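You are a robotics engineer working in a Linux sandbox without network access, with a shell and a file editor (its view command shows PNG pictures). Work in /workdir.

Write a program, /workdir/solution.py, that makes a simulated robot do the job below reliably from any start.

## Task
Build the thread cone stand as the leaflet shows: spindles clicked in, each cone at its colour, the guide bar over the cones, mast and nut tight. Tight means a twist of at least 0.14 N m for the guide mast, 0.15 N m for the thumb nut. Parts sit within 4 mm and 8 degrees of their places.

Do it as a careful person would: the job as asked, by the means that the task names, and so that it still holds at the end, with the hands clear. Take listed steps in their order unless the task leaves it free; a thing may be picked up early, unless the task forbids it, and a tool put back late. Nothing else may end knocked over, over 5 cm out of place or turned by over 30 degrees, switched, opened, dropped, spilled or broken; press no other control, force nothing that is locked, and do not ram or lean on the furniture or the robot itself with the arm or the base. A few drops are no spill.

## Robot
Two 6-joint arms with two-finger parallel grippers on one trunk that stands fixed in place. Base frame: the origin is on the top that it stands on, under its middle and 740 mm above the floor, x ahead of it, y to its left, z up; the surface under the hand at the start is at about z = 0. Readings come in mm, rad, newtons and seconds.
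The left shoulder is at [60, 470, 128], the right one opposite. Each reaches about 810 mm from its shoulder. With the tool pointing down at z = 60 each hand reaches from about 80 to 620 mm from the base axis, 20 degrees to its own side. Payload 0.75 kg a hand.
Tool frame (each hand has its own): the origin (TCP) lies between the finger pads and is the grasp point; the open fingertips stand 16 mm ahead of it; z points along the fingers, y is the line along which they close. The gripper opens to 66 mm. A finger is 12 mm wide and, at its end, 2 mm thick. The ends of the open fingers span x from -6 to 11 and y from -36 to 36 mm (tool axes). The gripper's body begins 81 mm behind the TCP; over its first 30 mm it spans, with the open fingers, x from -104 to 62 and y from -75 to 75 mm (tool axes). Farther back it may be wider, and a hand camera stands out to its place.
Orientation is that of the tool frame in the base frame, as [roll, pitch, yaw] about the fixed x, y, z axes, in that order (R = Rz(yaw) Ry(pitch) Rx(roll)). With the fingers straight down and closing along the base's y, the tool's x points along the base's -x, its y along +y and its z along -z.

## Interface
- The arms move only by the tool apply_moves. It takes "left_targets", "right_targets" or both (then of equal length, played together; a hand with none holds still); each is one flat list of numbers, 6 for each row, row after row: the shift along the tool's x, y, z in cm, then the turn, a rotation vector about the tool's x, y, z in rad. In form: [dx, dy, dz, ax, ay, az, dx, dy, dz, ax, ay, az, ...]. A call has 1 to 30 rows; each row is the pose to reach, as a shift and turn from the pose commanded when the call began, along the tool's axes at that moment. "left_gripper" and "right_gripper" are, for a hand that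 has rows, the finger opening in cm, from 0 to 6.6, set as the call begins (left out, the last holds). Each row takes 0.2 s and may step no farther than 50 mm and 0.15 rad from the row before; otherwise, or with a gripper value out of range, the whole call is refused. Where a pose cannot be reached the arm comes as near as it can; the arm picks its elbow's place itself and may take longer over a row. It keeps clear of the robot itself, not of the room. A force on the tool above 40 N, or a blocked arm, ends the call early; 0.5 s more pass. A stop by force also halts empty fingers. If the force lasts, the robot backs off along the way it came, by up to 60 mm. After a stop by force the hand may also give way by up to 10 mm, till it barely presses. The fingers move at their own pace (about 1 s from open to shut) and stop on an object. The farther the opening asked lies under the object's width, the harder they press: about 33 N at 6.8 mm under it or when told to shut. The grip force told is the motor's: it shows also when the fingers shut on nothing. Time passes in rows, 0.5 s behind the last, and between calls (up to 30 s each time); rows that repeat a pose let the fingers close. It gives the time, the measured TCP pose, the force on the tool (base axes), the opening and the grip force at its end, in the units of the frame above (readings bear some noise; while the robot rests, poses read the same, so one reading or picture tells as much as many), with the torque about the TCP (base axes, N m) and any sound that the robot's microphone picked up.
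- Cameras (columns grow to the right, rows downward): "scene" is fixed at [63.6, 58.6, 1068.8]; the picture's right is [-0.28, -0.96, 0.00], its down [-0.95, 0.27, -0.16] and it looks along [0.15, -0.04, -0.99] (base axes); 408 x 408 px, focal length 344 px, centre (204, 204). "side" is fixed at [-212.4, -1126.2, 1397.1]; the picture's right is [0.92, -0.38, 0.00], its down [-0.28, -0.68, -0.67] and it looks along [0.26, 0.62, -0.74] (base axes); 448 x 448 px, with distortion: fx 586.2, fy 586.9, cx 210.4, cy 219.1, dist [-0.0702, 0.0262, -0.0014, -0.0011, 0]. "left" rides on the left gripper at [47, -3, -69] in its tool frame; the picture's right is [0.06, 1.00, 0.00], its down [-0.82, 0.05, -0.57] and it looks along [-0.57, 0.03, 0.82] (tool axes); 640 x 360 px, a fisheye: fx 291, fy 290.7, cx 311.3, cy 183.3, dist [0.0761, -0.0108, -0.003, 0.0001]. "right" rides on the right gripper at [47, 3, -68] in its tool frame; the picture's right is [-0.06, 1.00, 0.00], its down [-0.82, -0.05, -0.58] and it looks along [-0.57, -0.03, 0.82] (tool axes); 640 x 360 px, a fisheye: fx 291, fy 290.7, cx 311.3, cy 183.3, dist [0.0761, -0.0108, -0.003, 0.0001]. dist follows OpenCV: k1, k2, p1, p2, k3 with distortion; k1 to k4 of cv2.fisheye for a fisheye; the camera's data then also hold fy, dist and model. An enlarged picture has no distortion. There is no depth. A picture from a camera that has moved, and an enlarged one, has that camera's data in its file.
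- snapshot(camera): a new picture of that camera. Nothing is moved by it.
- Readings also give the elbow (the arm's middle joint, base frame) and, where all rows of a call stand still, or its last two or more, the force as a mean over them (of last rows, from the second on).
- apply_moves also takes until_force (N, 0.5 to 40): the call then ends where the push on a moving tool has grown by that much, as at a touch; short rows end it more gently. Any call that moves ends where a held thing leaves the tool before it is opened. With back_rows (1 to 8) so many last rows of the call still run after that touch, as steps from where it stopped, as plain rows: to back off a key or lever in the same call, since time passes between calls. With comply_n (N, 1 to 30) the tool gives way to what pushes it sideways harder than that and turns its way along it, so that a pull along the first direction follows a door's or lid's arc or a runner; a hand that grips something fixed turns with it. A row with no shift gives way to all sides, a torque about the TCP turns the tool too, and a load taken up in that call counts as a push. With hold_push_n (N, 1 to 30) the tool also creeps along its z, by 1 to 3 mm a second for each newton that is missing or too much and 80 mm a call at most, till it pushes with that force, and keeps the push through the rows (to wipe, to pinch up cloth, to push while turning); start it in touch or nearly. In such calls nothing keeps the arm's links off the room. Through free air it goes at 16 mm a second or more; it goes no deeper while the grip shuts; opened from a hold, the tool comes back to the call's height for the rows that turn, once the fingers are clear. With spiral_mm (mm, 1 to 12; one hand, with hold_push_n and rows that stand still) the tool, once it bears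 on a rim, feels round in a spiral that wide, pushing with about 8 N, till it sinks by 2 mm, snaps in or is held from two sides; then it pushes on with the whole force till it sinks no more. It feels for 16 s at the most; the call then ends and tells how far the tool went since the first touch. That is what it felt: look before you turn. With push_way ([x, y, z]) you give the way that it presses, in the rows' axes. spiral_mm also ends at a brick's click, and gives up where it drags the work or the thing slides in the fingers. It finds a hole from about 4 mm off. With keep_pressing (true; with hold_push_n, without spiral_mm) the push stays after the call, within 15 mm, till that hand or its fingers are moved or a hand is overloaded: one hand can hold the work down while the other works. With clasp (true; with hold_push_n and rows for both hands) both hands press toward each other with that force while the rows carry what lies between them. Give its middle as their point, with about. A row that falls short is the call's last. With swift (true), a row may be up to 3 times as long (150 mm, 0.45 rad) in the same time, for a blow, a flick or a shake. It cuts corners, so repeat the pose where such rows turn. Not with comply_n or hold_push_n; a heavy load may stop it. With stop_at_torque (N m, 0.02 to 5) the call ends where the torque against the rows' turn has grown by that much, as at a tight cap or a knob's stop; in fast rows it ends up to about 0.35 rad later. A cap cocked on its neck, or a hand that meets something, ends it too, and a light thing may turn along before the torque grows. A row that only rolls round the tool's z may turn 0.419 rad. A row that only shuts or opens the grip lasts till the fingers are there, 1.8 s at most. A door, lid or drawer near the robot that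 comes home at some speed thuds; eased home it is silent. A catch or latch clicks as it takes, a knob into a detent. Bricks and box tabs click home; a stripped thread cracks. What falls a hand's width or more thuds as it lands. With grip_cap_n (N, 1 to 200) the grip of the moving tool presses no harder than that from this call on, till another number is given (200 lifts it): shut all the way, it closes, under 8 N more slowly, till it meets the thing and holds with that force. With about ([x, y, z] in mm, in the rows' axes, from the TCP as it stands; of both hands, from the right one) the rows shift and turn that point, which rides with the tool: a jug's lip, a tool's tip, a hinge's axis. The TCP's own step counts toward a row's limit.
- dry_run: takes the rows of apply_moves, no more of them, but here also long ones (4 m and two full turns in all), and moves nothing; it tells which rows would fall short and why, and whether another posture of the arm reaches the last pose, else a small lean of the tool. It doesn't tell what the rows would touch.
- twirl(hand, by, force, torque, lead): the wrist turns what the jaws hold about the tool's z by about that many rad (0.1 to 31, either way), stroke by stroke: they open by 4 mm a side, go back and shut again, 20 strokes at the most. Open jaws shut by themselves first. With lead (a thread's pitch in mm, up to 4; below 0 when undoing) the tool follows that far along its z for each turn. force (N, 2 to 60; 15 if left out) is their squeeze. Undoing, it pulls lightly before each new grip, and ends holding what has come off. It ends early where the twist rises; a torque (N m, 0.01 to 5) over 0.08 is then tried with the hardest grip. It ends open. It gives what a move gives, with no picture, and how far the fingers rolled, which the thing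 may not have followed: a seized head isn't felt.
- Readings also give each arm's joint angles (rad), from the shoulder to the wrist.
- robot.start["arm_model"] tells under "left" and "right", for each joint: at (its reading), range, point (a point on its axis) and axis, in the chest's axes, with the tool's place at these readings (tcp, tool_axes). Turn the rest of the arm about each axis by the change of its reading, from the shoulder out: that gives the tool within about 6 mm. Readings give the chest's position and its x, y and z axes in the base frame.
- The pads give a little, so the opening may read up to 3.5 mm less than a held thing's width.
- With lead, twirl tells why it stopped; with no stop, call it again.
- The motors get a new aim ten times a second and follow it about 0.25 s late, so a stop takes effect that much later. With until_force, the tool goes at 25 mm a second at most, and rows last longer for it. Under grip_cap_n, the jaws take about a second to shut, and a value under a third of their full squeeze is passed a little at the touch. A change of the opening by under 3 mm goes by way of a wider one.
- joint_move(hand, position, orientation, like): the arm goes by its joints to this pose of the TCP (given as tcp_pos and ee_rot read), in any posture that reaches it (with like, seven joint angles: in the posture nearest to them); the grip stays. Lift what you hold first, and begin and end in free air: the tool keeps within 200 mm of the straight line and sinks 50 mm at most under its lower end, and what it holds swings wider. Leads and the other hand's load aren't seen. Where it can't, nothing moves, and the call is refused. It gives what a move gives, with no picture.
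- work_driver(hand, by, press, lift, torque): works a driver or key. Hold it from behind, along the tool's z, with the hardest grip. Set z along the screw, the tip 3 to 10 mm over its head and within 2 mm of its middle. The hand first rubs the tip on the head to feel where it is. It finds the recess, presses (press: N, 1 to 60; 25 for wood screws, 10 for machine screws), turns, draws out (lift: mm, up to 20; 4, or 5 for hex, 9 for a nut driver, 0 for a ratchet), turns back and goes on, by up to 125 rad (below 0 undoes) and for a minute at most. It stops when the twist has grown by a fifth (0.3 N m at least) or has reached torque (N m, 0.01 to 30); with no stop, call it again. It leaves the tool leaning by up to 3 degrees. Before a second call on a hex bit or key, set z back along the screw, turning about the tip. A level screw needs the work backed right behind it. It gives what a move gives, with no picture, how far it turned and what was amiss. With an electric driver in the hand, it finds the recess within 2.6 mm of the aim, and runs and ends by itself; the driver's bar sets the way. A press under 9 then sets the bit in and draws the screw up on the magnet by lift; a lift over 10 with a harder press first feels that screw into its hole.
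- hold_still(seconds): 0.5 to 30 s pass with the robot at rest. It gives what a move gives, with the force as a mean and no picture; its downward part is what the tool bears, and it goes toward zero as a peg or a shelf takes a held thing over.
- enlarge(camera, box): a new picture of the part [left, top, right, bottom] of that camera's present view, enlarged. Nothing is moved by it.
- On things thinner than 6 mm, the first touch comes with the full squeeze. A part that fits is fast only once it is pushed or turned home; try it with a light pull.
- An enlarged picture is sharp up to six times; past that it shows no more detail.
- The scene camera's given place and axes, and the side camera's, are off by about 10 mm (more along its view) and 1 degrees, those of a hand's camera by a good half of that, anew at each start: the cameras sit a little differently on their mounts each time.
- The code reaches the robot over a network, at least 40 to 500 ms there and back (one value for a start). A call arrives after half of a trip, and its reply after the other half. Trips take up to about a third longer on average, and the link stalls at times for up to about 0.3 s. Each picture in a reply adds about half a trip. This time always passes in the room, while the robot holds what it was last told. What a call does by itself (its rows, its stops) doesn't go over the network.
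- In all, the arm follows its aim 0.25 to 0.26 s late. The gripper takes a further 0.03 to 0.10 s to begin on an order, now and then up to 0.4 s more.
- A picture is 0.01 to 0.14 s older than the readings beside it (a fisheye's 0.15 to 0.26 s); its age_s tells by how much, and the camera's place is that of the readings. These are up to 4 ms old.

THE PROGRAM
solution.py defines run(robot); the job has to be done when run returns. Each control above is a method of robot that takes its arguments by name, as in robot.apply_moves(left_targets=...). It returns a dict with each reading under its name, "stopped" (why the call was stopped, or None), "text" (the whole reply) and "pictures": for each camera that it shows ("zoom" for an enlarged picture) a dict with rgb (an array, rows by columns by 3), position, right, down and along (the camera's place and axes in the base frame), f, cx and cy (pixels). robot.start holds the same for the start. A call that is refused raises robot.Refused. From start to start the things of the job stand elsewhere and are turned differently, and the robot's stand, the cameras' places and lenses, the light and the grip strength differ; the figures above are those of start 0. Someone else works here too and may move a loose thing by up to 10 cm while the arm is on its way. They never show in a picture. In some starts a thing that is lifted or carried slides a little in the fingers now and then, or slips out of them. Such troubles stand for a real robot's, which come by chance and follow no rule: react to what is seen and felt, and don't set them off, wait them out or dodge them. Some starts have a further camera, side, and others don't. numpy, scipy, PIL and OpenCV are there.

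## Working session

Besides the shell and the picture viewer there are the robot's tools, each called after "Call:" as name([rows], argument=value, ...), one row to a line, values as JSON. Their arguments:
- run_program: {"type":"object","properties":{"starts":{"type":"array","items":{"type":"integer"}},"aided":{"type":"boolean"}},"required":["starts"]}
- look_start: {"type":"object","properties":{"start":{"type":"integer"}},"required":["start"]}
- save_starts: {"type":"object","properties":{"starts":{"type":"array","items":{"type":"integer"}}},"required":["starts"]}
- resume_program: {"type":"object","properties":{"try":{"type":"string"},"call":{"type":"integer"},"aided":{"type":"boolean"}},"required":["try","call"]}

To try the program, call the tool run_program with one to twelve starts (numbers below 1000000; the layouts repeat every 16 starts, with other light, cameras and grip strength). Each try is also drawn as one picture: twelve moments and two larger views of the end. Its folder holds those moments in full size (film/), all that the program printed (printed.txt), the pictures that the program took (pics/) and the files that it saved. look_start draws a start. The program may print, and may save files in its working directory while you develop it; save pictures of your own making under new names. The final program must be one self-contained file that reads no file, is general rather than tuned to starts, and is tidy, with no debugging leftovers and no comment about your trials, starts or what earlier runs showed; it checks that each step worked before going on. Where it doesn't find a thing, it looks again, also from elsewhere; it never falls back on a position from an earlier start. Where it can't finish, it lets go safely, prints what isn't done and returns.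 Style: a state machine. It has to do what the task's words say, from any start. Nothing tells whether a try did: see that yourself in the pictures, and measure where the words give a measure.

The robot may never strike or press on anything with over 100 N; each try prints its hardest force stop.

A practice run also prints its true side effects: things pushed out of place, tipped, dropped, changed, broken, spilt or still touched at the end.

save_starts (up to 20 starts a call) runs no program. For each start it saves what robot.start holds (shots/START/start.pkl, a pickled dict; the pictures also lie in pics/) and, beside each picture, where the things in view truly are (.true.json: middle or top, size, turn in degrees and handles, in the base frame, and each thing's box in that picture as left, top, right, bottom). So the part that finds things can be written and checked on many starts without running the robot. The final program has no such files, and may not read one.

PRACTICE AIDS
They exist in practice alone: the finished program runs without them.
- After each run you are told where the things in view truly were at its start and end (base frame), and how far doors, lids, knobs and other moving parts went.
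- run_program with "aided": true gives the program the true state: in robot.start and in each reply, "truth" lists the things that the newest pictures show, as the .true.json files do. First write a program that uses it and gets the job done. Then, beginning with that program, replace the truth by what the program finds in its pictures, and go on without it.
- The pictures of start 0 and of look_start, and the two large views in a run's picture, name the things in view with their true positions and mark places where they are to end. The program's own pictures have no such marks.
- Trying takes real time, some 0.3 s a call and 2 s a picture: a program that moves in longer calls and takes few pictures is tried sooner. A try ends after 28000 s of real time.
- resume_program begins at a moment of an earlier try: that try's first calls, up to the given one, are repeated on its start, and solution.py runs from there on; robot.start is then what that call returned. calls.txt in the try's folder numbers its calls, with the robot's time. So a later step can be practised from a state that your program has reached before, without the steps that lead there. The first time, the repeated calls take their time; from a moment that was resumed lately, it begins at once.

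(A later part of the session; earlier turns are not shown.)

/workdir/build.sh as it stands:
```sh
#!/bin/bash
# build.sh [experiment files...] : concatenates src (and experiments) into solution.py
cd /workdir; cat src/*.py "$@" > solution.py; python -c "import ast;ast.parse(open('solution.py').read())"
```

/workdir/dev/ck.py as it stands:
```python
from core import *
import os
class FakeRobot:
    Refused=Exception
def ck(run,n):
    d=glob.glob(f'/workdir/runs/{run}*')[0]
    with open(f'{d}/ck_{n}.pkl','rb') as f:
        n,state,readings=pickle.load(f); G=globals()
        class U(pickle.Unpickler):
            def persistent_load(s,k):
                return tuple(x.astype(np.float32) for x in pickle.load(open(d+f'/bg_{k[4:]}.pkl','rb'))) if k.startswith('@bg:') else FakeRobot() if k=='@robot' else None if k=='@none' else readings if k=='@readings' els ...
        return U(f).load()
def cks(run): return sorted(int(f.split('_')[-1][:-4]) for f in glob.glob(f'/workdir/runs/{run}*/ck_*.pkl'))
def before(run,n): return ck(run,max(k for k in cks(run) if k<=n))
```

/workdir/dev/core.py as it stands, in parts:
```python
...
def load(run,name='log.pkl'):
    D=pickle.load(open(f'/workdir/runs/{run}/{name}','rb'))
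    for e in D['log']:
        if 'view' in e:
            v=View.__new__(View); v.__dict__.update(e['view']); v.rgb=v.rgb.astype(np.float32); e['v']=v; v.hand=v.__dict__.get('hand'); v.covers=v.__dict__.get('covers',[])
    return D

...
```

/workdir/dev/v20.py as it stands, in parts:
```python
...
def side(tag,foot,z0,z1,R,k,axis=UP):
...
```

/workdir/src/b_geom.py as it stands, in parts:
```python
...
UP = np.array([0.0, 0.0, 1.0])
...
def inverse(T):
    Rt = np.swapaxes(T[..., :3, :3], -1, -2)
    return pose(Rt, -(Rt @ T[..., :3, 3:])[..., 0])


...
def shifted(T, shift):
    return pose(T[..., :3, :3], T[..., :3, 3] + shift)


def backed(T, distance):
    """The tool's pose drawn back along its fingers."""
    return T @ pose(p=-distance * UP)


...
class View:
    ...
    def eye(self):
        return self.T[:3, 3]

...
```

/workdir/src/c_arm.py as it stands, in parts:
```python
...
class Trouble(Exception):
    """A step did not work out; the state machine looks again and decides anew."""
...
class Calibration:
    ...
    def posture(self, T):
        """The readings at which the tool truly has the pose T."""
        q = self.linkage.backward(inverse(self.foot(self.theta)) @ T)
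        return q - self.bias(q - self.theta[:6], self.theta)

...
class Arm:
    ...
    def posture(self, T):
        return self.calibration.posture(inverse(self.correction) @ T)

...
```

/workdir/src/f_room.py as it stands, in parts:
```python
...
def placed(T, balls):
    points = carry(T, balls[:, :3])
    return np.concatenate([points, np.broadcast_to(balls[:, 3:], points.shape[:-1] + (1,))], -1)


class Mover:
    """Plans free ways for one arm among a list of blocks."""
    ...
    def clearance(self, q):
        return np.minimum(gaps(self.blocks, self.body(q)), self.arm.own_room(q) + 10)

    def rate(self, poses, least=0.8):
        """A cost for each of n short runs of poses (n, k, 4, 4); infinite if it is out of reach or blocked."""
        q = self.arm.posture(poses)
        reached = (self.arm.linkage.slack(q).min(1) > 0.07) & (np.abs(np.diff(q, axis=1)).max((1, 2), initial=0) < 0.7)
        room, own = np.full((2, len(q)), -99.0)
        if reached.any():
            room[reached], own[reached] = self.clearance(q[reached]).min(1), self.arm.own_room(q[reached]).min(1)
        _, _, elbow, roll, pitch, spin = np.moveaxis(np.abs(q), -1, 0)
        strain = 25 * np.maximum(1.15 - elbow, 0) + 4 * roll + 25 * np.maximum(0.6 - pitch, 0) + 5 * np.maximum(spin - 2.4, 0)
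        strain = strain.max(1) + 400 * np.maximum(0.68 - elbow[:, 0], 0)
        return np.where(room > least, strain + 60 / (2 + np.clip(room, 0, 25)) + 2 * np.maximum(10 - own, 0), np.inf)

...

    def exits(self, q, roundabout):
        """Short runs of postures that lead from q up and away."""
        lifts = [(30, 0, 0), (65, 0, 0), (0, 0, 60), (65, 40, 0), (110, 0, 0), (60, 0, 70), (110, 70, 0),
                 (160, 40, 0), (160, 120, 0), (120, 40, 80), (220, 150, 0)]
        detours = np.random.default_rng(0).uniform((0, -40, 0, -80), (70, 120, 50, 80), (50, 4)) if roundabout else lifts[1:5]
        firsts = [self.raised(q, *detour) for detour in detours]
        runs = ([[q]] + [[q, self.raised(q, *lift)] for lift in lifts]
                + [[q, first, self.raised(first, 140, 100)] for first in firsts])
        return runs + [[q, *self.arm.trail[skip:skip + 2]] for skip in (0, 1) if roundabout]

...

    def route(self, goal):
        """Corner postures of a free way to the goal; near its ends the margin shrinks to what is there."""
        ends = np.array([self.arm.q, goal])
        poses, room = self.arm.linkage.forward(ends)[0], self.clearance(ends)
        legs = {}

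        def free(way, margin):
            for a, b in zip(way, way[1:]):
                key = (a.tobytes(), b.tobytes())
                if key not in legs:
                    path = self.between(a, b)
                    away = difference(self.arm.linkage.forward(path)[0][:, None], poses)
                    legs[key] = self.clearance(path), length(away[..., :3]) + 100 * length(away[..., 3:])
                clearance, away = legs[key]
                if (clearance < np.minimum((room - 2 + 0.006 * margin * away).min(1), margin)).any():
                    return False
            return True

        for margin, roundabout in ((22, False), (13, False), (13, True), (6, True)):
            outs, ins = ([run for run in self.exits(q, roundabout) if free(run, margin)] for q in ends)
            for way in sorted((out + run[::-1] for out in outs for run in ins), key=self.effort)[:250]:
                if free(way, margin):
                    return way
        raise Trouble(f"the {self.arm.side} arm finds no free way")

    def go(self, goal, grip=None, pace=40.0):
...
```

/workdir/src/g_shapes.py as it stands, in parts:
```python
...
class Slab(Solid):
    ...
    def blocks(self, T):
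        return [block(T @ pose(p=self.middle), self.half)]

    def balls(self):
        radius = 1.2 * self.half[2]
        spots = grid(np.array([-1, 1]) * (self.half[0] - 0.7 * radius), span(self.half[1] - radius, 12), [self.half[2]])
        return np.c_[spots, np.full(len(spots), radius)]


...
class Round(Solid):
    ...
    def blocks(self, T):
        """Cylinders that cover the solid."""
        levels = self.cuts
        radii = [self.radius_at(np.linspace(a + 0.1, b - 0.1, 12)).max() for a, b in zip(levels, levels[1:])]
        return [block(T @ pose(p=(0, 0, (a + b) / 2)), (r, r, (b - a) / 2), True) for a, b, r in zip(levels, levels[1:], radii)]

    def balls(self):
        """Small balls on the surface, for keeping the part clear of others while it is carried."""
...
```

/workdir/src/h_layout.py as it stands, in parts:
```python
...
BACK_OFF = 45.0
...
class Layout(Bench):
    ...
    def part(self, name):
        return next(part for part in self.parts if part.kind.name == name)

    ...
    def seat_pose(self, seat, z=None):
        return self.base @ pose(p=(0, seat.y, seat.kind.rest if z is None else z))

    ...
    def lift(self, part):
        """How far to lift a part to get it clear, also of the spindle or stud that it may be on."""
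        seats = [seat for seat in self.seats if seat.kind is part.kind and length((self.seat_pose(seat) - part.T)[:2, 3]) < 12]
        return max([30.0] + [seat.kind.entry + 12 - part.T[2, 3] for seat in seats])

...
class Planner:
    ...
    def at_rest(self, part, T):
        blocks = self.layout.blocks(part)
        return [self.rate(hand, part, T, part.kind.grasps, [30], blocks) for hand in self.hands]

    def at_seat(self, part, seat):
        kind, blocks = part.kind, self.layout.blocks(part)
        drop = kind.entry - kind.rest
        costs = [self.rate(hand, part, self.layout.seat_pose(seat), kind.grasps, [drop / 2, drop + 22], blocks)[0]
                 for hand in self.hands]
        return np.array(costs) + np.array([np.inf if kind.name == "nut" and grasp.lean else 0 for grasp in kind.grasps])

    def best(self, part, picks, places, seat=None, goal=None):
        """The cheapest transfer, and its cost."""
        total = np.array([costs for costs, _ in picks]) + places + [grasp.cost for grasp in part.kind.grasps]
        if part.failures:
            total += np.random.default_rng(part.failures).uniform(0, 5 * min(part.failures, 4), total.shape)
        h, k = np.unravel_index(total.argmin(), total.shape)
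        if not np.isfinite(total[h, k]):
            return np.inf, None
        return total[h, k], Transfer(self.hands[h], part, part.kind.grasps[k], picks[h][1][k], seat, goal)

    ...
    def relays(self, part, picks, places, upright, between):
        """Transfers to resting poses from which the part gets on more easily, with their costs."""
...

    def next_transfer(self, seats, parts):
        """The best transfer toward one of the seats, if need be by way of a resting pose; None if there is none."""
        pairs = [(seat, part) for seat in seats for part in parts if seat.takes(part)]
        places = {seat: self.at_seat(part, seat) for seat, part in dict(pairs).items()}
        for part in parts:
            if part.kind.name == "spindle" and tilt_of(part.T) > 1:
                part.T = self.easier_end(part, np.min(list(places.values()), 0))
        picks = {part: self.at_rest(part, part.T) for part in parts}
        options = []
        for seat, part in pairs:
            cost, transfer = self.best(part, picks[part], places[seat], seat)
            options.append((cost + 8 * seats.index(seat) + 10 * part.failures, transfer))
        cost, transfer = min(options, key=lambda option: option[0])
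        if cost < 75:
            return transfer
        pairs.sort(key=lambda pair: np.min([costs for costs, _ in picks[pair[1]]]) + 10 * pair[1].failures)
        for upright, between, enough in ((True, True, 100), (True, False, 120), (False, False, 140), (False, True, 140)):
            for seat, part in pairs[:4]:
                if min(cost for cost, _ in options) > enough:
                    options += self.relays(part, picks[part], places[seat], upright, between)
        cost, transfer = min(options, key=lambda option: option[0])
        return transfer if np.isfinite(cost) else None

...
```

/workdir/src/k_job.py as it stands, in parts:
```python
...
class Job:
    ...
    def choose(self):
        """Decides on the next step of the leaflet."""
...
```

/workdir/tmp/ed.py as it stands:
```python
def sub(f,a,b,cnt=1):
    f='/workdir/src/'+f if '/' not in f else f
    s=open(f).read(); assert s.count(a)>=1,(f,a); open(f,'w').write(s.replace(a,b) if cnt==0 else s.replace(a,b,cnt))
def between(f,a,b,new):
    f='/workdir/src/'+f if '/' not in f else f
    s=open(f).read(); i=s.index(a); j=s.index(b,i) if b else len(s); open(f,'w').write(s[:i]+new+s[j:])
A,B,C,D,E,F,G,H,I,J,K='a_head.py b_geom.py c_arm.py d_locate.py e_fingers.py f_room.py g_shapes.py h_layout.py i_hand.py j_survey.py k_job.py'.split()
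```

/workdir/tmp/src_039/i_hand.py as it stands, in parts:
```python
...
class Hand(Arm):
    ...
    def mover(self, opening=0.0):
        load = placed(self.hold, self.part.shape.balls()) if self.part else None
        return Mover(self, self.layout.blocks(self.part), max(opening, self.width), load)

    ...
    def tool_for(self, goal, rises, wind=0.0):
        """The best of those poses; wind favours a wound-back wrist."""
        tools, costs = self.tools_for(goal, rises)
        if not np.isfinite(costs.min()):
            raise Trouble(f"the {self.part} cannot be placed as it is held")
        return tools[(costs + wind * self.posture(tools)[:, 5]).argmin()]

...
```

```bash
cd /workdir/dev; cat core.py | head -30; cat > k21.py <<'EOF'
# replans every transfer of logged runs; tells elbow and the margin at which a route is found
from ck import *
import sys,time
def state_of(run,n):
    d=glob.glob(f'/workdir/runs/{run}*')[0]
    with open(f'{d}/ck_{n}.pkl','rb') as f: return pickle.load(f)[1]
def level(m,a,b):
    arm=m.arm; old=type(arm).q
    type(arm).q=property(lambda s:a); arm.trail=[]
    calls=[]; ex=m.exits
    m.exits=lambda q,r:(calls.append(r),ex(q,r))[1]
    try: m.route(b); r=len(calls)//2
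    except Trouble: r=9
    finally: type(arm).q=old
    return r
def check(job):
    t=job.transfer; hand=t.hand; layout=job.layout; part=t.part
    hand.correction=np.eye(4)
    tool=part.T@t.grip; qa=hand.posture(backed(tool,BACK_OFF))
    l1=level(hand.mover(t.grasp.opening),hand.home,qa)
    hand.part,hand.grasp,hand.hold=part,t.grasp,inverse(t.grip)
    ql=hand.posture(shifted(tool,layout.lift(part)*UP))
    if t.seat:
        kind=t.seat.kind; drop=kind.entry-kind.rest
        hover=shifted(hand.tool_for(layout.seat_pose(t.seat),[drop/2,drop+hand.HOVER],4.0*(kind.name=='nut')),(drop+hand.HOVER)*UP)
    else: hover=shifted(hand.tool_for(t.goal,[30]),30*UP)
    qh=hand.posture(hover)
    m=Mover(hand,layout.blocks(part),t.grasp.width,placed(hand.hold,part.shape.balls()))
    l2=level(m,ql,qh)
    return f"{hand.side[0]} {part} -> {t.seat} h{t.grasp.height} l{np.degrees(t.grasp.lean):.0f} elbow {hand.posture(tool)[2]:.2f} {qa[2]:.2f} {ql[2]:.2f} | {qh[2]:.2f} levels {l1} {l2}", max(l1,l2), min(qa[2],ql[2],qh[2])
if __name__=='__main__':
  for run in sys.argv[1:]:
    for n in cks(run):
        if state_of(run,n)!='choose': continue
        job=ck(run,n)
        try:
            st=job.choose()
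            if st.__name__!='pick': continue
            s,l,e=check(job)
        except Trouble as e: print(run,n,'TROUBLE',e,flush=True); continue
        print(run,n,s,'!!' if l>2 or e<0.6 else '',flush=True)
EOF
sed -n '/    def mover/,/^$/p' ../src/i_hand.py; ls -d ../runs/03[01]_* ../runs/040_* | xargs -n1 basename | tr '\n' ' '; time OMP_NUM_THREADS=1 timeout 300 python k21.py 040_start100
```

```text
import glob,pickle,sys
for _f in sorted(glob.glob('/workdir/src/*.py')): exec(compile(open(_f).read(),_f,'exec'))
np.set_printoptions(linewidth=200,precision=2,suppress=True)
def bgr(v): return np.ascontiguousarray(np.clip(v.rgb if hasattr(v,'rgb') else v,0,255).astype(np.uint8)[:,:,::-1])
def montage(ims,n,name='/workdir/tmp/a.png',size=None):
    if size: ims=[cv2.resize(i,size,interpolation=cv2.INTER_AREA if i.shape[1]>size[0] else cv2.INTER_CUBIC) for i in ims]
    H=max(i.shape[0] for i in ims);W=max(i.shape[1] for i in ims)
    ims=[cv2.copyMakeBorder(i,0,H-i.shape[0],0,W-i.shape[1],cv2.BORDER_CONSTANT) for i in ims]
    ims+=[np.zeros_like(ims[0])]*(-len(ims)%n)
    cv2.imwrite(name,np.vstack([np.hstack(ims[i:i+n]) for i in range(0,len(ims),n)]))
def dots(im,uv,col=(0,0,255),r=1):
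    for u in np.reshape(uv,(-1,2)):
        if np.abs(u).max()<5000: cv2.circle(im,(int(round(u[0]*4)),int(round(u[1]*4))),r*4,col,-1,cv2.LINE_AA,2)
def load(run,name='log.pkl'):
    D=pickle.load(open(f'/workdir/runs/{run}/{name}','rb'))
    for e in D['log']:
        if 'view' in e:
            v=View.__new__(View); v.__dict__.update(e['view']); v.rgb=v.rgb.astype(np.float32); e['v']=v; v.hand=v.__dict__.get('hand'); v.covers=v.__dict__.get('covers',[])
    return D

def overlay(v,shape,T,gain=1.2):
    im=cv2.convertScaleAbs(bgr(v),alpha=gain); s=Sighting(shape,T,v)
    if len(s.points)==0: return im
    uv=v.project(carry(T,s.points)); px,cl=s.measure(T,.4)
    for u,a,c,p in zip(uv,s.along,cl,px):
        ok=c>.3 and length(u-p)<max(1,.2*s.scale)
        cv2.line(im,tuple(((u-3*a)*16).astype(int)),tuple(((u+3*a)*16).astype(int)),(0,255,0) if ok else (0,0,255),1,cv2.LINE_AA,4)
    return im
    def mover(self, opening=0.0):
        load = placed(self.hold, self.part.shape.balls()) if self.part else None
        return Mover(self, self.layout.blocks(self.part), max(opening, self.width), load)

030_start51 030_start52 030_start53 030_start56 030_start57 030_start60 030_start61 030_start63 030_start64 030_start65 031_start59 031_start62 031_start66 031_start67 031_start68 031_start69 031_start70 031_start71 031_start72 031_start73 040_start100 040_start101 040_start102 040_start109 040_start94 040_start95 040_start96 040_start97 040_start98 040_start99 
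real	0m0.569s
user	0m0.463s
sys	0m0.048s
```

```bash
cd /workdir/dev; sed -n 90,146p dj.py | cut -c1-260; python - <<'EOF'
from k21 import *
print([(n,state_of('040_start100',n)) for n in cks('040_start100')][:14])
EOF
```

```text
    return r
Finder.fit=ffit
def checkpoint(job,state):
    G=globals(); named={id(v):k for k,v in G.items() if (isinstance(v,type) and v.__module__==View.__module__) or (k.isupper() and k!='JOB' and type(v).__module__==View.__module__)}
    for k,v in KINDS.items():
        named[id(v)]='@kind:'+k
    class P(pickle.Pickler):
        def persistent_id(s,o):
            if o is job.link.robot: return '@robot'
            if o is job.layout.pictures: return '@pictures'
            if any(o is h.lens.rgb for h in job.hands): return '@none'
            for c,b in job.surveyor.backgrounds.items():
                if o is b:
                    f=os.path.abspath(f'bg_{c}.pkl')
                    if not os.path.exists(f): pickle.dump([x.astype(np.float16) for x in b],open(f,'wb'))
                    return '@bg:'+c
            if isinstance(o,dict) and 'pictures' in o and o is job.link.readings: return '@readings'
            return named.get(id(o))
    for h in job.hands: h.newest=(None,None)
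    with open(f'ck_{job.link.robot.n}.pkl','wb') as f: pickle.dump((job.link.robot.n,state.__name__,{k:v for k,v in job.link.readings.items() if k!='pictures'}),f); P(f).dump(job)
def restore(path,robot):
    with open(path,'rb') as f:
        n,state,readings=pickle.load(f); c=Counter(robot,n)
        class U(pickle.Unpickler):
            def persistent_load(s,k):
                return tuple(x.astype(np.float32) for x in pickle.load(open(os.path.dirname(path)+f'/bg_{k[4:]}.pkl','rb'))) if k.startswith('@bg:') else c if k=='@robot' else None if k=='@none' else readings if k=='@readings' else Bench().pictures if k=='@pic
        job=U(f).load()
    return job,getattr(job,state)
def tru(name,cam='scene'):
    return [(t['centre'],t.get('tilt'),t['yaw']) for t in JOB.link.robot.snapshot(camera=cam).get('truth',[]) if name in t['name']]
RESUME=None; UNTIL=None
def run(robot):
    global JOB
    if RESUME: JOB,state=restore('/workdir/runs/'+RESUME,robot)
    else: JOB=Job(Counter(robot)); state=JOB.begin
    t0=time.time()
    def wrap(name):
        f=getattr(Job,name)
        def g(self):
            STATE[0]=name; checkpoint(self,g); t=self.transfer
            if UNTIL and UNTIL(self,name): return None
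            note(name.upper(),'t=%.0f'%self.link.readings['time_s'],'real %.0f'%(time.time()-t0),f"{t.hand.side} {t.part} -> {t.seat} h={t.grasp.height} lean={np.degrees(t.grasp.lean):.0f}" if name=='pick' else '')
            try: return f(self)
            except Trouble as e: note('TROUBLE',e); raise
            except Exception as e: note('ERROR',traceback.format_exc()); raise
        g.__name__=name; setattr(Job,name,g)
    for name in('begin','survey','search','calibrate','choose','free_up','pick','set_down','place','let_go','inspect','straighten','fasten','recover','carry_on','put_away','finish','give_up'):
        if hasattr(Job,name): wrap(name)
    try: JOB.run(getattr(JOB,state.__name__))
    finally:
        pickle.dump([slim(v) for v in LOG],open('views.pkl','wb'))
        print('calls',JOB.link.robot.n,'real %.0f'%(time.time()-t0),'done',sum(s.done for s in JOB.layout.seats),'troubles',JOB.troubles)
[(0, 'begin'), (4, 'survey'), (24, 'calibrate'), (50, 'search'), (76, 'pick'), (85, 'place'), (107, 'let_go'), (109, 'inspect'), (111, 'fasten'), (123, 'inspect'), (125, 'fasten'), (137, 'inspect'), (139, 'fasten'), (150, 'inspect')]
```

```bash
cd /workdir/dev; sed -i "s/!='choose': continue/!='pick': continue/" k21.py; export OMP_NUM_THREADS=1; time ( (timeout 560 python k21.py 040_start100 040_start101 040_start102 040_start109 040_start94 030_start51 030_start52 031_start68 > ../tmp/k21a.txt 2>&1 &  timeout 560 python k21.py 040_start95 040_start96 040_start97 040_start98 040_start99 030_start56 030_start57 030_start60 031_start59 031_start71 031_start73 > ../tmp/k21b.txt 2>&1; wait) ); cat ../tmp/k21a.txt ../tmp/k21b.txt | wc -l; grep -h '!!\|TROUBLE\|Error' ../tmp/k21[ab].txt | cut -c1-170
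```

```text
304
040_start100 538 r amber cone -> amber cone at +50 mm h56 l60 elbow 1.45 1.25 1.43 | 0.46 levels 1 9 !!
040_start100 581 r amber cone -> amber cone at +50 mm h56 l60 elbow 1.52 1.30 1.50 | 0.46 levels 1 9 !!
040_start100 620 r amber cone -> amber cone at +50 mm h56 l-60 elbow 1.67 1.50 1.65 | 0.48 levels 1 4 !!
040_start100 691 r nut -> None h12 l0 elbow 1.23 1.16 1.18 | 1.32 levels 1 3 !!
040_start100 722 l nut -> nut h12 l0 elbow 1.34 1.28 1.30 | 0.88 levels 3 3 !!
040_start94 467 r cream cone -> cream cone at +118 mm h40 l60 elbow 2.55 2.46 2.52 | 0.91 levels 1 3 !!
030_start51 475 r amber cone -> amber cone at +50 mm h56 l0 elbow 2.19 2.10 2.13 | 0.51 levels 1 3 !!
030_start51 527 r nut -> nut h12 l0 elbow 1.46 1.40 1.42 | 0.70 levels 1 3 !!
030_start52 505 r nut -> None h12 l0 elbow 1.19 1.11 1.14 | 1.32 levels 1 3 !!
031_start68 563 r nut -> None h12 l0 elbow 1.22 1.15 1.18 | 1.32 levels 1 3 !!
031_start68 592 l nut -> nut h12 l0 elbow 1.35 1.28 1.31 | 0.88 levels 3 3 !!
040_start96 259 l spindle -> spindle at -50 mm h49 l53 elbow 1.81 1.63 1.78 | 1.08 levels 1 3 !!
040_start97 454 r amber cone -> amber cone at +50 mm h56 l0 elbow 2.31 2.22 2.25 | 0.81 levels 1 3 !!
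040_start98 236 l spindle -> spindle at -50 mm h54 l45 elbow 2.35 2.26 2.31 | 1.07 levels 1 4 !!
040_start99 617 r nut -> nut h12 l0 elbow 1.51 1.46 1.47 | 0.70 levels 1 3 !!
030_start57 531 r amber cone -> amber cone at +50 mm h56 l15 elbow 2.25 2.20 2.19 | 0.81 levels 1 3 !!
030_start57 630 r nut -> nut h12 l0 elbow 1.60 1.55 1.57 | 1.02 levels 2 3 !!
031_start59 548 r nut -> nut h12 l0 elbow 1.75 1.69 1.71 | 1.19 levels 1 3 !!
031_start73 415 r amber cone -> amber cone at +50 mm h56 l15 elbow 2.25 2.20 2.19 | 0.80 levels 1 3 !!
031_start73 530 r nut -> nut h12 l0 elbow 1.60 1.54 1.56 | 1.02 levels 2 3 !!
real	6m40.010s
user	11m21.630s
sys	0m22.101s
```

```bash
cd /workdir; sed -n '/^class Part/,/^class Layout/p' src/h_layout.py; grep -n "failures" src/*.py
```

```text
class Part:
    """A thing of the kit. Its pose T is None while it is lost; its seat is None while it is loose."""

    def __init__(self, name, thread_colour=None):
        self.kind, self.shape, self.thread_colour = KINDS[name], KINDS[name].shape, thread_colour
        self.colour = tuple(0.74 * np.array(THREAD_COLOURS[thread_colour])) if thread_colour else self.kind.colour
        self.T = self.seat = None
        self.doubt = 3.0
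        self.failures = 0

    def __str__(self):
        return f"{self.thread_colour} cone" if self.thread_colour else self.kind.name


class Seat:
    """A place on the stand. Its part is fast once it is clicked in or tight, and done once it is seen to sit."""

    def __init__(self, name, y=0.0, thread_colour=None):
        self.kind, self.y, self.thread_colour = KINDS[name], y, thread_colour
        self.part = None
        self.fast = self.done = False
        self.strokes = 0

    def __str__(self):
        return " ".join(filter(None, [self.thread_colour, self.kind.name, self.y and f"at {self.y:+.0f} mm"]))

    def takes(self, part):
        return part.kind is self.kind and part.thread_colour == self.thread_colour

    def fill(self, part, fast):
        self.part, self.fast, part.seat = part, fast, self

    def vacate(self):
        self.part.seat = None
        self.part, self.fast, self.done = None, False, False


class Layout(Bench):
src/h_layout.py:86:        self.failures = 0
src/h_layout.py:279:        if part.failures:
src/h_layout.py:280:            total += np.random.default_rng(part.failures).uniform(0, 5 * min(part.failures, 4), total.shape)
src/h_layout.py:364:            options.append((cost + 8 * seats.index(seat) + 10 * part.failures, transfer))
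src/h_layout.py:368:        pairs.sort(key=lambda pair: np.min([costs for costs, _ in picks[pair[1]]]) + 10 * pair[1].failures)
src/i_hand.py:226:        if part.failures and 180 in part.kind.fallen:
src/j_survey.py:251:        seats = [seat for seat in layout.seats if seat.kind is kind and not seat.part and any(part.failures for part in parts)]
src/j_survey.py:266:                kind, raised = parts[0].kind, 0.0 if parts[0].failures else parts[0].kind.raised
src/k_job.py:97:        self.awkward = min(loose, key=lambda part: part.failures)
src/k_job.py:103:        part.failures += 1
src/k_job.py:197:            transfer.part.failures += 1
src/k_job.py:210:        part.failures += 1
```

```bash
cd /workdir/tmp; python - <<'EOF'
from ed import *
sub(F,'''        strain = strain.max(1) + 400 * np.maximum(0.68 - elbow[:, 0], 0)
''','''        strain = strain.max(1) + 400 * np.maximum(0.68 - np.minimum(elbow[:, 0], elbow.min(1) + 0.1), 0)
''')
sub(H,'''        self.failures = 0

    def __str__(self):
        return f"{self.thread_colour} cone"''','''        self.failures, self.poor_grasps = 0, []

    def __str__(self):
        return f"{self.thread_colour} cone"''')
sub(H,'''        if part.failures:
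            total += np.random''','''        if part.failures:
            total += [[60 * part.poor_grasps.count((hand, grasp)) for grasp in part.kind.grasps] for hand in self.hands]
            total += np.random''')
sub(K,'''        part.failures += 1
        spot = self.planner.refuge''','''        part.failures += 1
        part.poor_grasps.append((hand, hand.grasp))
        spot = self.planner.refuge''')
EOF
cd ../dev; echo "Part.poor_grasps=[]" >> ck.py; export OMP_NUM_THREADS=1; time ( (timeout 560 python k21.py 040_start100 040_start101 040_start102 040_start109 040_start94 030_start51 030_start52 031_start68 > ../tmp/k21c.txt 2>&1 &  timeout 560 python k21.py 040_start95 040_start96 040_start97 040_start98 040_start99 030_start56 030_start57 030_start60 031_start59 031_start71 031_start73 > ../tmp/k21d.txt 2>&1; wait) ); cd ../tmp; diff <(cat k21a.txt k21b.txt) <(cat k21c.txt k21d.txt) | grep '^[<>]' | cut -c1-170
```

```text
< 040_start100 538 r amber cone -> amber cone at +50 mm h56 l60 elbow 1.45 1.25 1.43 | 0.46 levels 1 9 !!
< 040_start100 581 r amber cone -> amber cone at +50 mm h56 l60 elbow 1.52 1.30 1.50 | 0.46 levels 1 9 !!
< 040_start100 620 r amber cone -> amber cone at +50 mm h56 l-60 elbow 1.67 1.50 1.65 | 0.48 levels 1 4 !!
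> 040_start100 538 r amber cone -> amber cone at +50 mm h56 l-60 elbow 1.56 1.40 1.54 | 0.48 levels 1 9 !!
> 040_start100 581 r amber cone -> None h56 l15 elbow 2.26 2.21 2.21 | 1.94 levels 1 1 
> 040_start100 620 r amber cone -> None h56 l15 elbow 2.27 2.22 2.21 | 1.94 levels 1 1 
< 030_start51 475 r amber cone -> amber cone at +50 mm h56 l0 elbow 2.19 2.10 2.13 | 0.51 levels 1 3 !!
> 030_start51 475 r amber cone -> amber cone at +50 mm h56 l45 elbow 2.08 1.97 2.04 | 1.05 levels 1 1 
real	5m10.705s
user	8m55.581s
sys	0m14.454s
```

```bash
cd /workdir; grep -n "HOVER\|\.route(\|entry - \|def lift" -A0 src/*.py dev/dj.py; sed -n '/^class Transfer/,/^class Planner/p' src/h_layout.py; sed -n '/^class Kind/,/^KINDS/p' src/h_layout.py; sed -n '/    def lift/,/^$/p' src/h_layout.py
```

```text
src/f_room.py:143:        corners, rows = self.route(goal), []
--
src/h_layout.py:146:        return T is not None and self.within(seat, T, seat.kind.entry - seat.kind.depth)
--
src/h_layout.py:181:    def lift(self, part):
--
src/h_layout.py:271:        drop = kind.entry - kind.rest
--
src/i_hand.py:12:    HOVER = 22.0
--
src/i_hand.py:346:        drop = kind.entry - kind.rest
src/i_hand.py:347:        tool = self.tool_for(layout.seat_pose(seat), [drop / 2, drop + self.HOVER], 4.0 * (kind.name == "nut"))
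src/i_hand.py:348:        hover = shifted(tool, (drop + self.HOVER) * UP)
class Transfer:
    """One hand takes a part to its seat or, if seat is None, to a resting pose on the way."""

    def __init__(self, hand, part, grasp, turn_, seat, goal):
        self.hand, self.part, self.grasp, self.seat, self.goal = hand, part, grasp, seat, goal
        self.grip = turn_ @ grasp.T
        self.troubles = 0


class Planner:
class Kind:
    """One sort of thing. Heights on the stand are those of its foot over the table."""

    name: str
    shape: Solid
    colour: tuple = None        # None for bare metal
    usual: tuple = (0,)         # tilts in degrees at which it is laid out ...
    raised: float = 0.0         # ... so far over the surface
    fallen: tuple = ()          # further tilts at which it may come to rest
    lying: float = 90.0         # its tilt on its side
    balance: float = 0.0        # the height of its middle of weight
    styles: list = ()           # ways to hold it
    guide: str = None           # the kind over whose top it goes
    play: float = 2.0           # how far off centre it still goes in
    entry: float = None         # where it meets the stand
    depth: float = 3.0          # so far under that it is in
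    rest: float = None          # where it ends
    thread: float = 0.0         # how much of the way there is screwed
    head: float = None          # the height at which it is gripped for that

    def __post_init__(self):
        self.grasps = [grasp for grasp in (Grasp(self.shape, *style) for style in self.styles) if grasp.possible]
        self.turning = Grasp(self.shape, self.head, 0, 0, pad=ON_AXIS) if self.thread else None


def styles(height, costs, *more):
    return [(height, lean, cost, *more) for lean, cost in costs.items()]


ANY_LEAN = {0: 2, 15: 0, 30: 1, 45: 4, 60: 9, -15: 3, -30: 5, -45: 7, -60: 12}
OVERTURNING = {lean: 10 for lean in (90, 120, 135, 150, -90, -120, -135, -150)}
KINDS = {kind.name: kind for kind in (
    def lift(self, part):
        """How far to lift a part to get it clear, also of the spindle or stud that it may be on."""
        seats = [seat for seat in self.seats if seat.kind is part.kind and length((self.seat_pose(seat) - part.T)[:2, 3]) < 12]
        return max([30.0] + [seat.kind.entry + 12 - part.T[2, 3] for seat in seats])
```

```bash
cd /workdir/tmp; python - <<'EOF'
from ed import *
# undo the per-part list
sub(H,'''        self.failures, self.poor_grasps = 0, []
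''','''        self.failures = 0
''')
sub(H,'''            total += [[60 * part.poor_grasps.count((hand, grasp)) for grasp in part.kind.grasps] for hand in self.hands]
''','')
sub(K,'''        part.poor_grasps.append((hand, hand.grasp))
''','''        self.transfer.condemn()
''')
sub(H,'''        self.fast = self.done = False
        self.strokes = 0
''','''        self.fast = self.done = False
        self.strokes, self.poor_grasps = 0, []
''')
sub(H,'''        self.troubles = 0


class Planner''','''        self.troubles = 0

    def condemn(self):
        """Notes that this hand with this grasp does not get to the seat."""
        if self.seat:
            self.seat.poor_grasps.append((self.hand, self.grasp))


class Planner''')
sub(H,'''if self.thread else None


def styles''','''if self.thread else None

    @property
    def rises(self):
        """Heights over its place on the stand: half-way in, and hovering over the mouth."""
        return [(self.entry - self.rest) / 2, self.entry - self.rest + 22]


def styles''')
between(H,'''    def at_seat(self, part, seat):''','''    def best(''','''    def at_seat(self, part, seat):
        kind, T, blocks = part.kind, self.layout.seat_pose(seat), self.layout.blocks(part)
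        costs = np.array([self.rate(hand, part, T, kind.grasps, kind.rises, blocks)[0] for hand in self.hands])
        costs += [[60 * seat.poor_grasps.count((hand, grasp)) for grasp in kind.grasps] for hand in self.hands]
        return costs + [np.inf if kind.name == "nut" and grasp.lean else 0 for grasp in kind.grasps]

''')
sub(H,'''    def next_transfer(self, seats, parts):
        """The best transfer toward''','''    def passable(self, transfer):
        """Whether the loaded hand has a roomy way to the seat."""
        hand, part, grasp, rises = transfer.hand, transfer.part, transfer.grasp, transfer.part.kind.rises
        T, blocks = self.layout.seat_pose(transfer.seat), self.layout.blocks(part)
        turn_ = self.rate(hand, part, T, [grasp], rises, blocks)[1][0]
        ends = [shifted(part.T @ transfer.grip, self.layout.lift(part) * UP), shifted(T @ turn_ @ grasp.T, rises[-1] * UP)]
        mover = Mover(hand, blocks, grasp.width, placed(inverse(transfer.grip), part.shape.balls()))
        return mover.route(hand.posture(np.array(ends)), narrow=False) is not None

    def next_transfer(self, seats, parts):
        """The best transfer that has a roomy way, or else the least bad one."""
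        for _ in range(4):
            transfer = self.cheapest(seats, parts)
            if not transfer or not transfer.seat or self.passable(transfer):
                break
            transfer.condemn()
        return transfer

    def cheapest(self, seats, parts):
        """The best transfer toward''')
sub(F,'''    def route(self, goal):
        """Corner postures of a free way to the goal; near its ends the margin shrinks to what is there."""
        ends = np.array([self.arm.q, goal])
''','''    def route(self, ends, narrow=True):
        """Corners of a free way between two postures, or None; near its ends the margin shrinks to what is there."""
''')
sub(F,'''in ((22, False), (13, False), (13, True), (6, True)):''','''in [(22, False), (13, False), (13, True)] + narrow * [(6, True)]:''')
sub(F,'''        raise Trouble(f"the {self.arm.side} arm finds no free way")
''','''        return None
''')
sub(F,'''        corners, rows = self.route(goal), []
''','''        corners, rows = self.route(np.array([self.arm.q, goal])), []
        if corners is None:
            raise Trouble(f"the {self.arm.side} arm finds no free way")
''')
sub(I,'''        drop = kind.entry - kind.rest
        tool = self.tool_for(layout.seat_pose(seat), [drop / 2, drop + self.HOVER], 4.0 * (kind.name == "nut"))
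        hover = shifted(tool, (drop + self.HOVER) * UP)
''','''        hover = shifted(self.tool_for(layout.seat_pose(seat), kind.rises, 4.0 * (kind.name == "nut")), kind.rises[-1] * UP)
''')
sub(I,'''    HOVER = 22.0
''','')
sub('/workdir/dev/ck.py','Part.poor_grasps=[]','''_ck=ck
def ck(run,n):
    job=_ck(run,n)
    for s in job.layout.seats: s.__dict__.setdefault('poor_grasps',[])
    return job''')
sub('/workdir/dev/k21.py','''    try: m.route(b); r=len(calls)//2
    except Trouble: r=9
    finally: type(arm).q=old
''','''    r=9 if m.route(np.array([a,b])) is None else len(calls)//2
    type(arm).q=old
''')
sub('/workdir/dev/k21.py','hand.HOVER','22',0)
sub('/workdir/dev/k21.py',"            st=job.choose()\n","            t0=time.process_time(); st=job.choose(); dt=time.process_time()-t0\n")
sub('/workdir/dev/k21.py',"else '',flush","else '','# %.0f'%dt,sum(len(s.poor_grasps) for s in job.layout.seats),flush")
EOF
cd ../dev; sed -n 5,20p ../src/i_hand.py; export OMP_NUM_THREADS=1; time ( (timeout 560 python k21.py 040_start100 040_start101 040_start102 040_start109 040_start94 030_start51 030_start52 031_start68 031_start73 > ../tmp/k21e.txt 2>&1 &  timeout 560 python k21.py 040_start95 040_start96 040_start97 040_start98 040_start99 030_start56 030_start57 030_start60 031_start59 031_start71  > ../tmp/k21f.txt 2>&1; wait) ); cd ../tmp; diff <(cat k21c.txt k21d.txt | sed 's/ *$//' | sort) <(cat k21e.txt k21f.txt | sed 's/ *#.*//' | sort) | grep '^[<>]' | cut -c1-170; grep -h -v "# [0-9] 0$" k21[ef].txt | cut -c1-170
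```

```text
class Hand(Arm):
    """An arm at work. While it has a part, hold is that part's pose in the tool's frame."""

    PARKED = np.array([0.86, -0.5, 1.92, 0.0, 1.74, 0.0])
    TOUR = [(-50, 60, 270, 0, 0, 0), (-40, 40, 180, -70, 15, 110), (-30, 30, 170, -20, 42, 120),
            (-40, 50, 170, 60, 20, 90), (-30, 60, 180, -30, 35, 180), (-10, 40, 180, -120, 35, 60)]
    LOOKOUTS = [(65, 330, 15), (85, 225, 20), (45, 230, 30), (42, 380, 10), (10, 260, 20)]
    STROKE = 2.8
    TIGHT, AMPLE = 0.2, 0.31

    def __init__(self, link, side, layout):
        super().__init__(link, side)
        self.layout = layout
        self.mirror = 1 if side == "left" else -1
        self.home = self.PARKED * [self.mirror, 1, 1, 1, 1, 1]
        self.part = self.grasp = self.hold = None
< 040_start98 236 l spindle -> spindle at -50 mm h54 l45 elbow 2.35 2.26 2.31 | 1.07 levels 1 4 !!
> 040_start98 236 l spindle -> spindle at -50 mm h44 l35 elbow 2.30 2.20 2.26 | 0.79 levels 1 2
040_start98 236 l spindle -> spindle at -50 mm h44 l35 elbow 2.30 2.20 2.26 | 0.79 levels 1 2  # 2 1
real	5m50.967s
user	10m52.162s
sys	0m19.242s
```

```bash
cd /workdir/dev; grep start100 ../tmp/k21e.txt | cut -c1-150 | tail -8; cat > k22.py <<'EOF'
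from k21 import *
job=ck('040_start100',538); job.choose(); t=job.transfer; pl=job.planner; layout=job.layout
print(pl.passable(t), t.hand.trail and len(t.hand.trail))
hand,part,grasp=t.hand,t.part,t.grasp; T=layout.seat_pose(t.seat); blocks=layout.blocks(part); rises=part.kind.rises
c,tn=pl.rate(hand,part,T,[grasp],rises,blocks); print(c)
ends=hand.posture(np.array([shifted(part.T@t.grip,30*UP),shifted(T@tn[0]@grasp.T,rises[-1]*UP)])); print(ends)
m=Mover(hand,blocks,grasp.width,placed(inverse(t.grip),part.shape.balls()))
r=m.route(ends,False); print(np.array(r)); print(np.array(hand.trail))
print([m.clearance(m.between(a,b)).min() for a,b in zip(r,r[1:])])
hand.trail=[]; print(m.route(ends,False))
picks=pl.at_rest(part,part.T); places=pl.at_seat(part,t.seat); print(pl.best(part,picks,places,t.seat)[0],[c for c,_ in pl.relays(part,picks,places,True,True)])
EOF
OMP_NUM_THREADS=1 timeout 300 python k22.py
```

```text
040_start100 481 r black cone -> black cone at -118 mm h56 l15 elbow 1.60 1.48 1.54 | 1.44 levels 1 1  # 2 0
040_start100 507 r cream cone -> cream cone at +118 mm h56 l-60 elbow 2.13 1.96 2.11 | 0.75 levels 1 1  # 2 0
040_start100 538 r amber cone -> amber cone at +50 mm h56 l-60 elbow 1.56 1.40 1.54 | 0.48 levels 1 9 !! # 2 0
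040_start100 581 r amber cone -> None h56 l15 elbow 2.26 2.21 2.21 | 1.94 levels 1 1  # 3 0
040_start100 620 r amber cone -> None h56 l15 elbow 2.27 2.22 2.21 | 1.94 levels 1 1  # 3 0
040_start100 656 l bar -> bar h12.5 l-12 elbow 1.06 1.02 1.00 | 1.15 levels 1 1  # 0 0
040_start100 691 r nut -> None h12 l0 elbow 1.23 1.16 1.18 | 1.32 levels 1 3 !! # 1 0
040_start100 722 l nut -> nut h12 l0 elbow 1.34 1.28 1.30 | 0.88 levels 3 3 !! # 1 0
True 4
[81.15]
[[ 0.28  0.56  1.55  0.75  1.77  0.71]
 [ 1.44  0.99  0.48 -1.01  1.47 -1.72]]
[[ 0.28  0.56  1.55  0.75  1.77  0.71]
 [ 0.28  0.42  1.39  0.82  1.99  0.93]
 [ 1.33 -0.55  2.13 -0.01  2.15 -0.04]
 [ 1.46  0.25  1.01 -0.79  1.19 -2.19]
 [ 1.44  0.99  0.48 -1.01  1.47 -1.72]]
[[ 1.4   0.85  0.74 -0.9   0.92 -1.95]
 [ 1.46  0.25  1.01 -0.79  1.19 -2.19]
 [ 1.33 -0.55  2.13 -0.01  2.15 -0.04]
 [ 1.31  0.25  2.11 -0.03  1.76 -0.05]]
[np.float64(44.25198745727539), np.float64(29.089236951428738), np.float64(27.310447692871094), np.float64(9.042341810592944)]
None
99.35218472550518 [np.float64(36.00119256939065), np.float64(47.429513516443514), np.float64(53.739933598805976), np.float64(49.00295012996959), np.float64(101.31942095441129), np.float64(72.67982428182253), np.float64(75.40532665378782)]
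```

```bash
cd /workdir/tmp; python - <<'EOF'
from ed import *
sub(F,'''    def exits(self, q, roundabout):
        """Short runs of postures that lead from q up and away."""''','''    def exits(self, q, roundabout, trail):
        """Short runs of postures that lead from q up and away, or back along the trail by which the arm came."""''')
sub(F,'''[[q, *self.arm.trail[skip:skip + 2]] for skip''','''[[q, *trail[skip:skip + 2]] for skip''')
sub(F,'def route(self, ends, narrow=True):','def route(self, ends, trail=(), narrow=True):')
sub(F,'self.exits(q, roundabout) if','self.exits(q, roundabout, trail) if')
sub(F,'self.route(np.array([self.arm.q, goal])), []','self.route(np.array([self.arm.q, goal]), self.arm.trail), []')
sub('/workdir/dev/k21.py','lambda q,r:(calls.append(r),ex(q,r))[1]','lambda q,r,t:(calls.append(r),ex(q,r,t))[1]')
EOF
cd ../dev;  export OMP_NUM_THREADS=1; time ( (timeout 560 python k21.py 040_start100 040_start101 040_start102 040_start109 040_start94 030_start51 030_start52 031_start68 031_start73 > ../tmp/k21e.txt 2>&1 &  timeout 560 python k21.py 040_start95 040_start96 040_start97 040_start98 040_start99 030_start56 030_start57 030_start60 031_start59 031_start71  > ../tmp/k21f.txt 2>&1; wait) ); cd ../tmp; diff <(cat k21c.txt k21d.txt | sed 's/ *$//' | sort) <(cat k21e.txt k21f.txt | sed 's/ *#.*//' | sort) | grep '^[<>]' | cut -c1-170; grep -h -v "# [0-9] 0$" k21[ef].txt | cut -c1-170
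```

```text
< 040_start100 538 r amber cone -> amber cone at +50 mm h56 l-60 elbow 1.56 1.40 1.54 | 0.48 levels 1 9 !!
> 040_start100 538 r amber cone -> None h56 l15 elbow 2.11 2.08 2.06 | 2.01 levels 1 1
< 040_start98 236 l spindle -> spindle at -50 mm h54 l45 elbow 2.35 2.26 2.31 | 1.07 levels 1 4 !!
> 040_start98 236 l spindle -> spindle at -50 mm h44 l35 elbow 2.30 2.20 2.26 | 0.79 levels 1 2
040_start100 538 r amber cone -> None h56 l15 elbow 2.11 2.08 2.06 | 2.01 levels 1 1  # 8 1
040_start98 236 l spindle -> spindle at -50 mm h44 l35 elbow 2.30 2.20 2.26 | 0.79 levels 1 2  # 4 1
real	6m41.343s
user	12m28.451s
sys	0m22.126s
```

```bash
cd /workdir; ./build.sh dev/dj.py; awk 'length>130 {print FILENAME": "FNR": "length}' src/*.py
```

```text
(no output)
```

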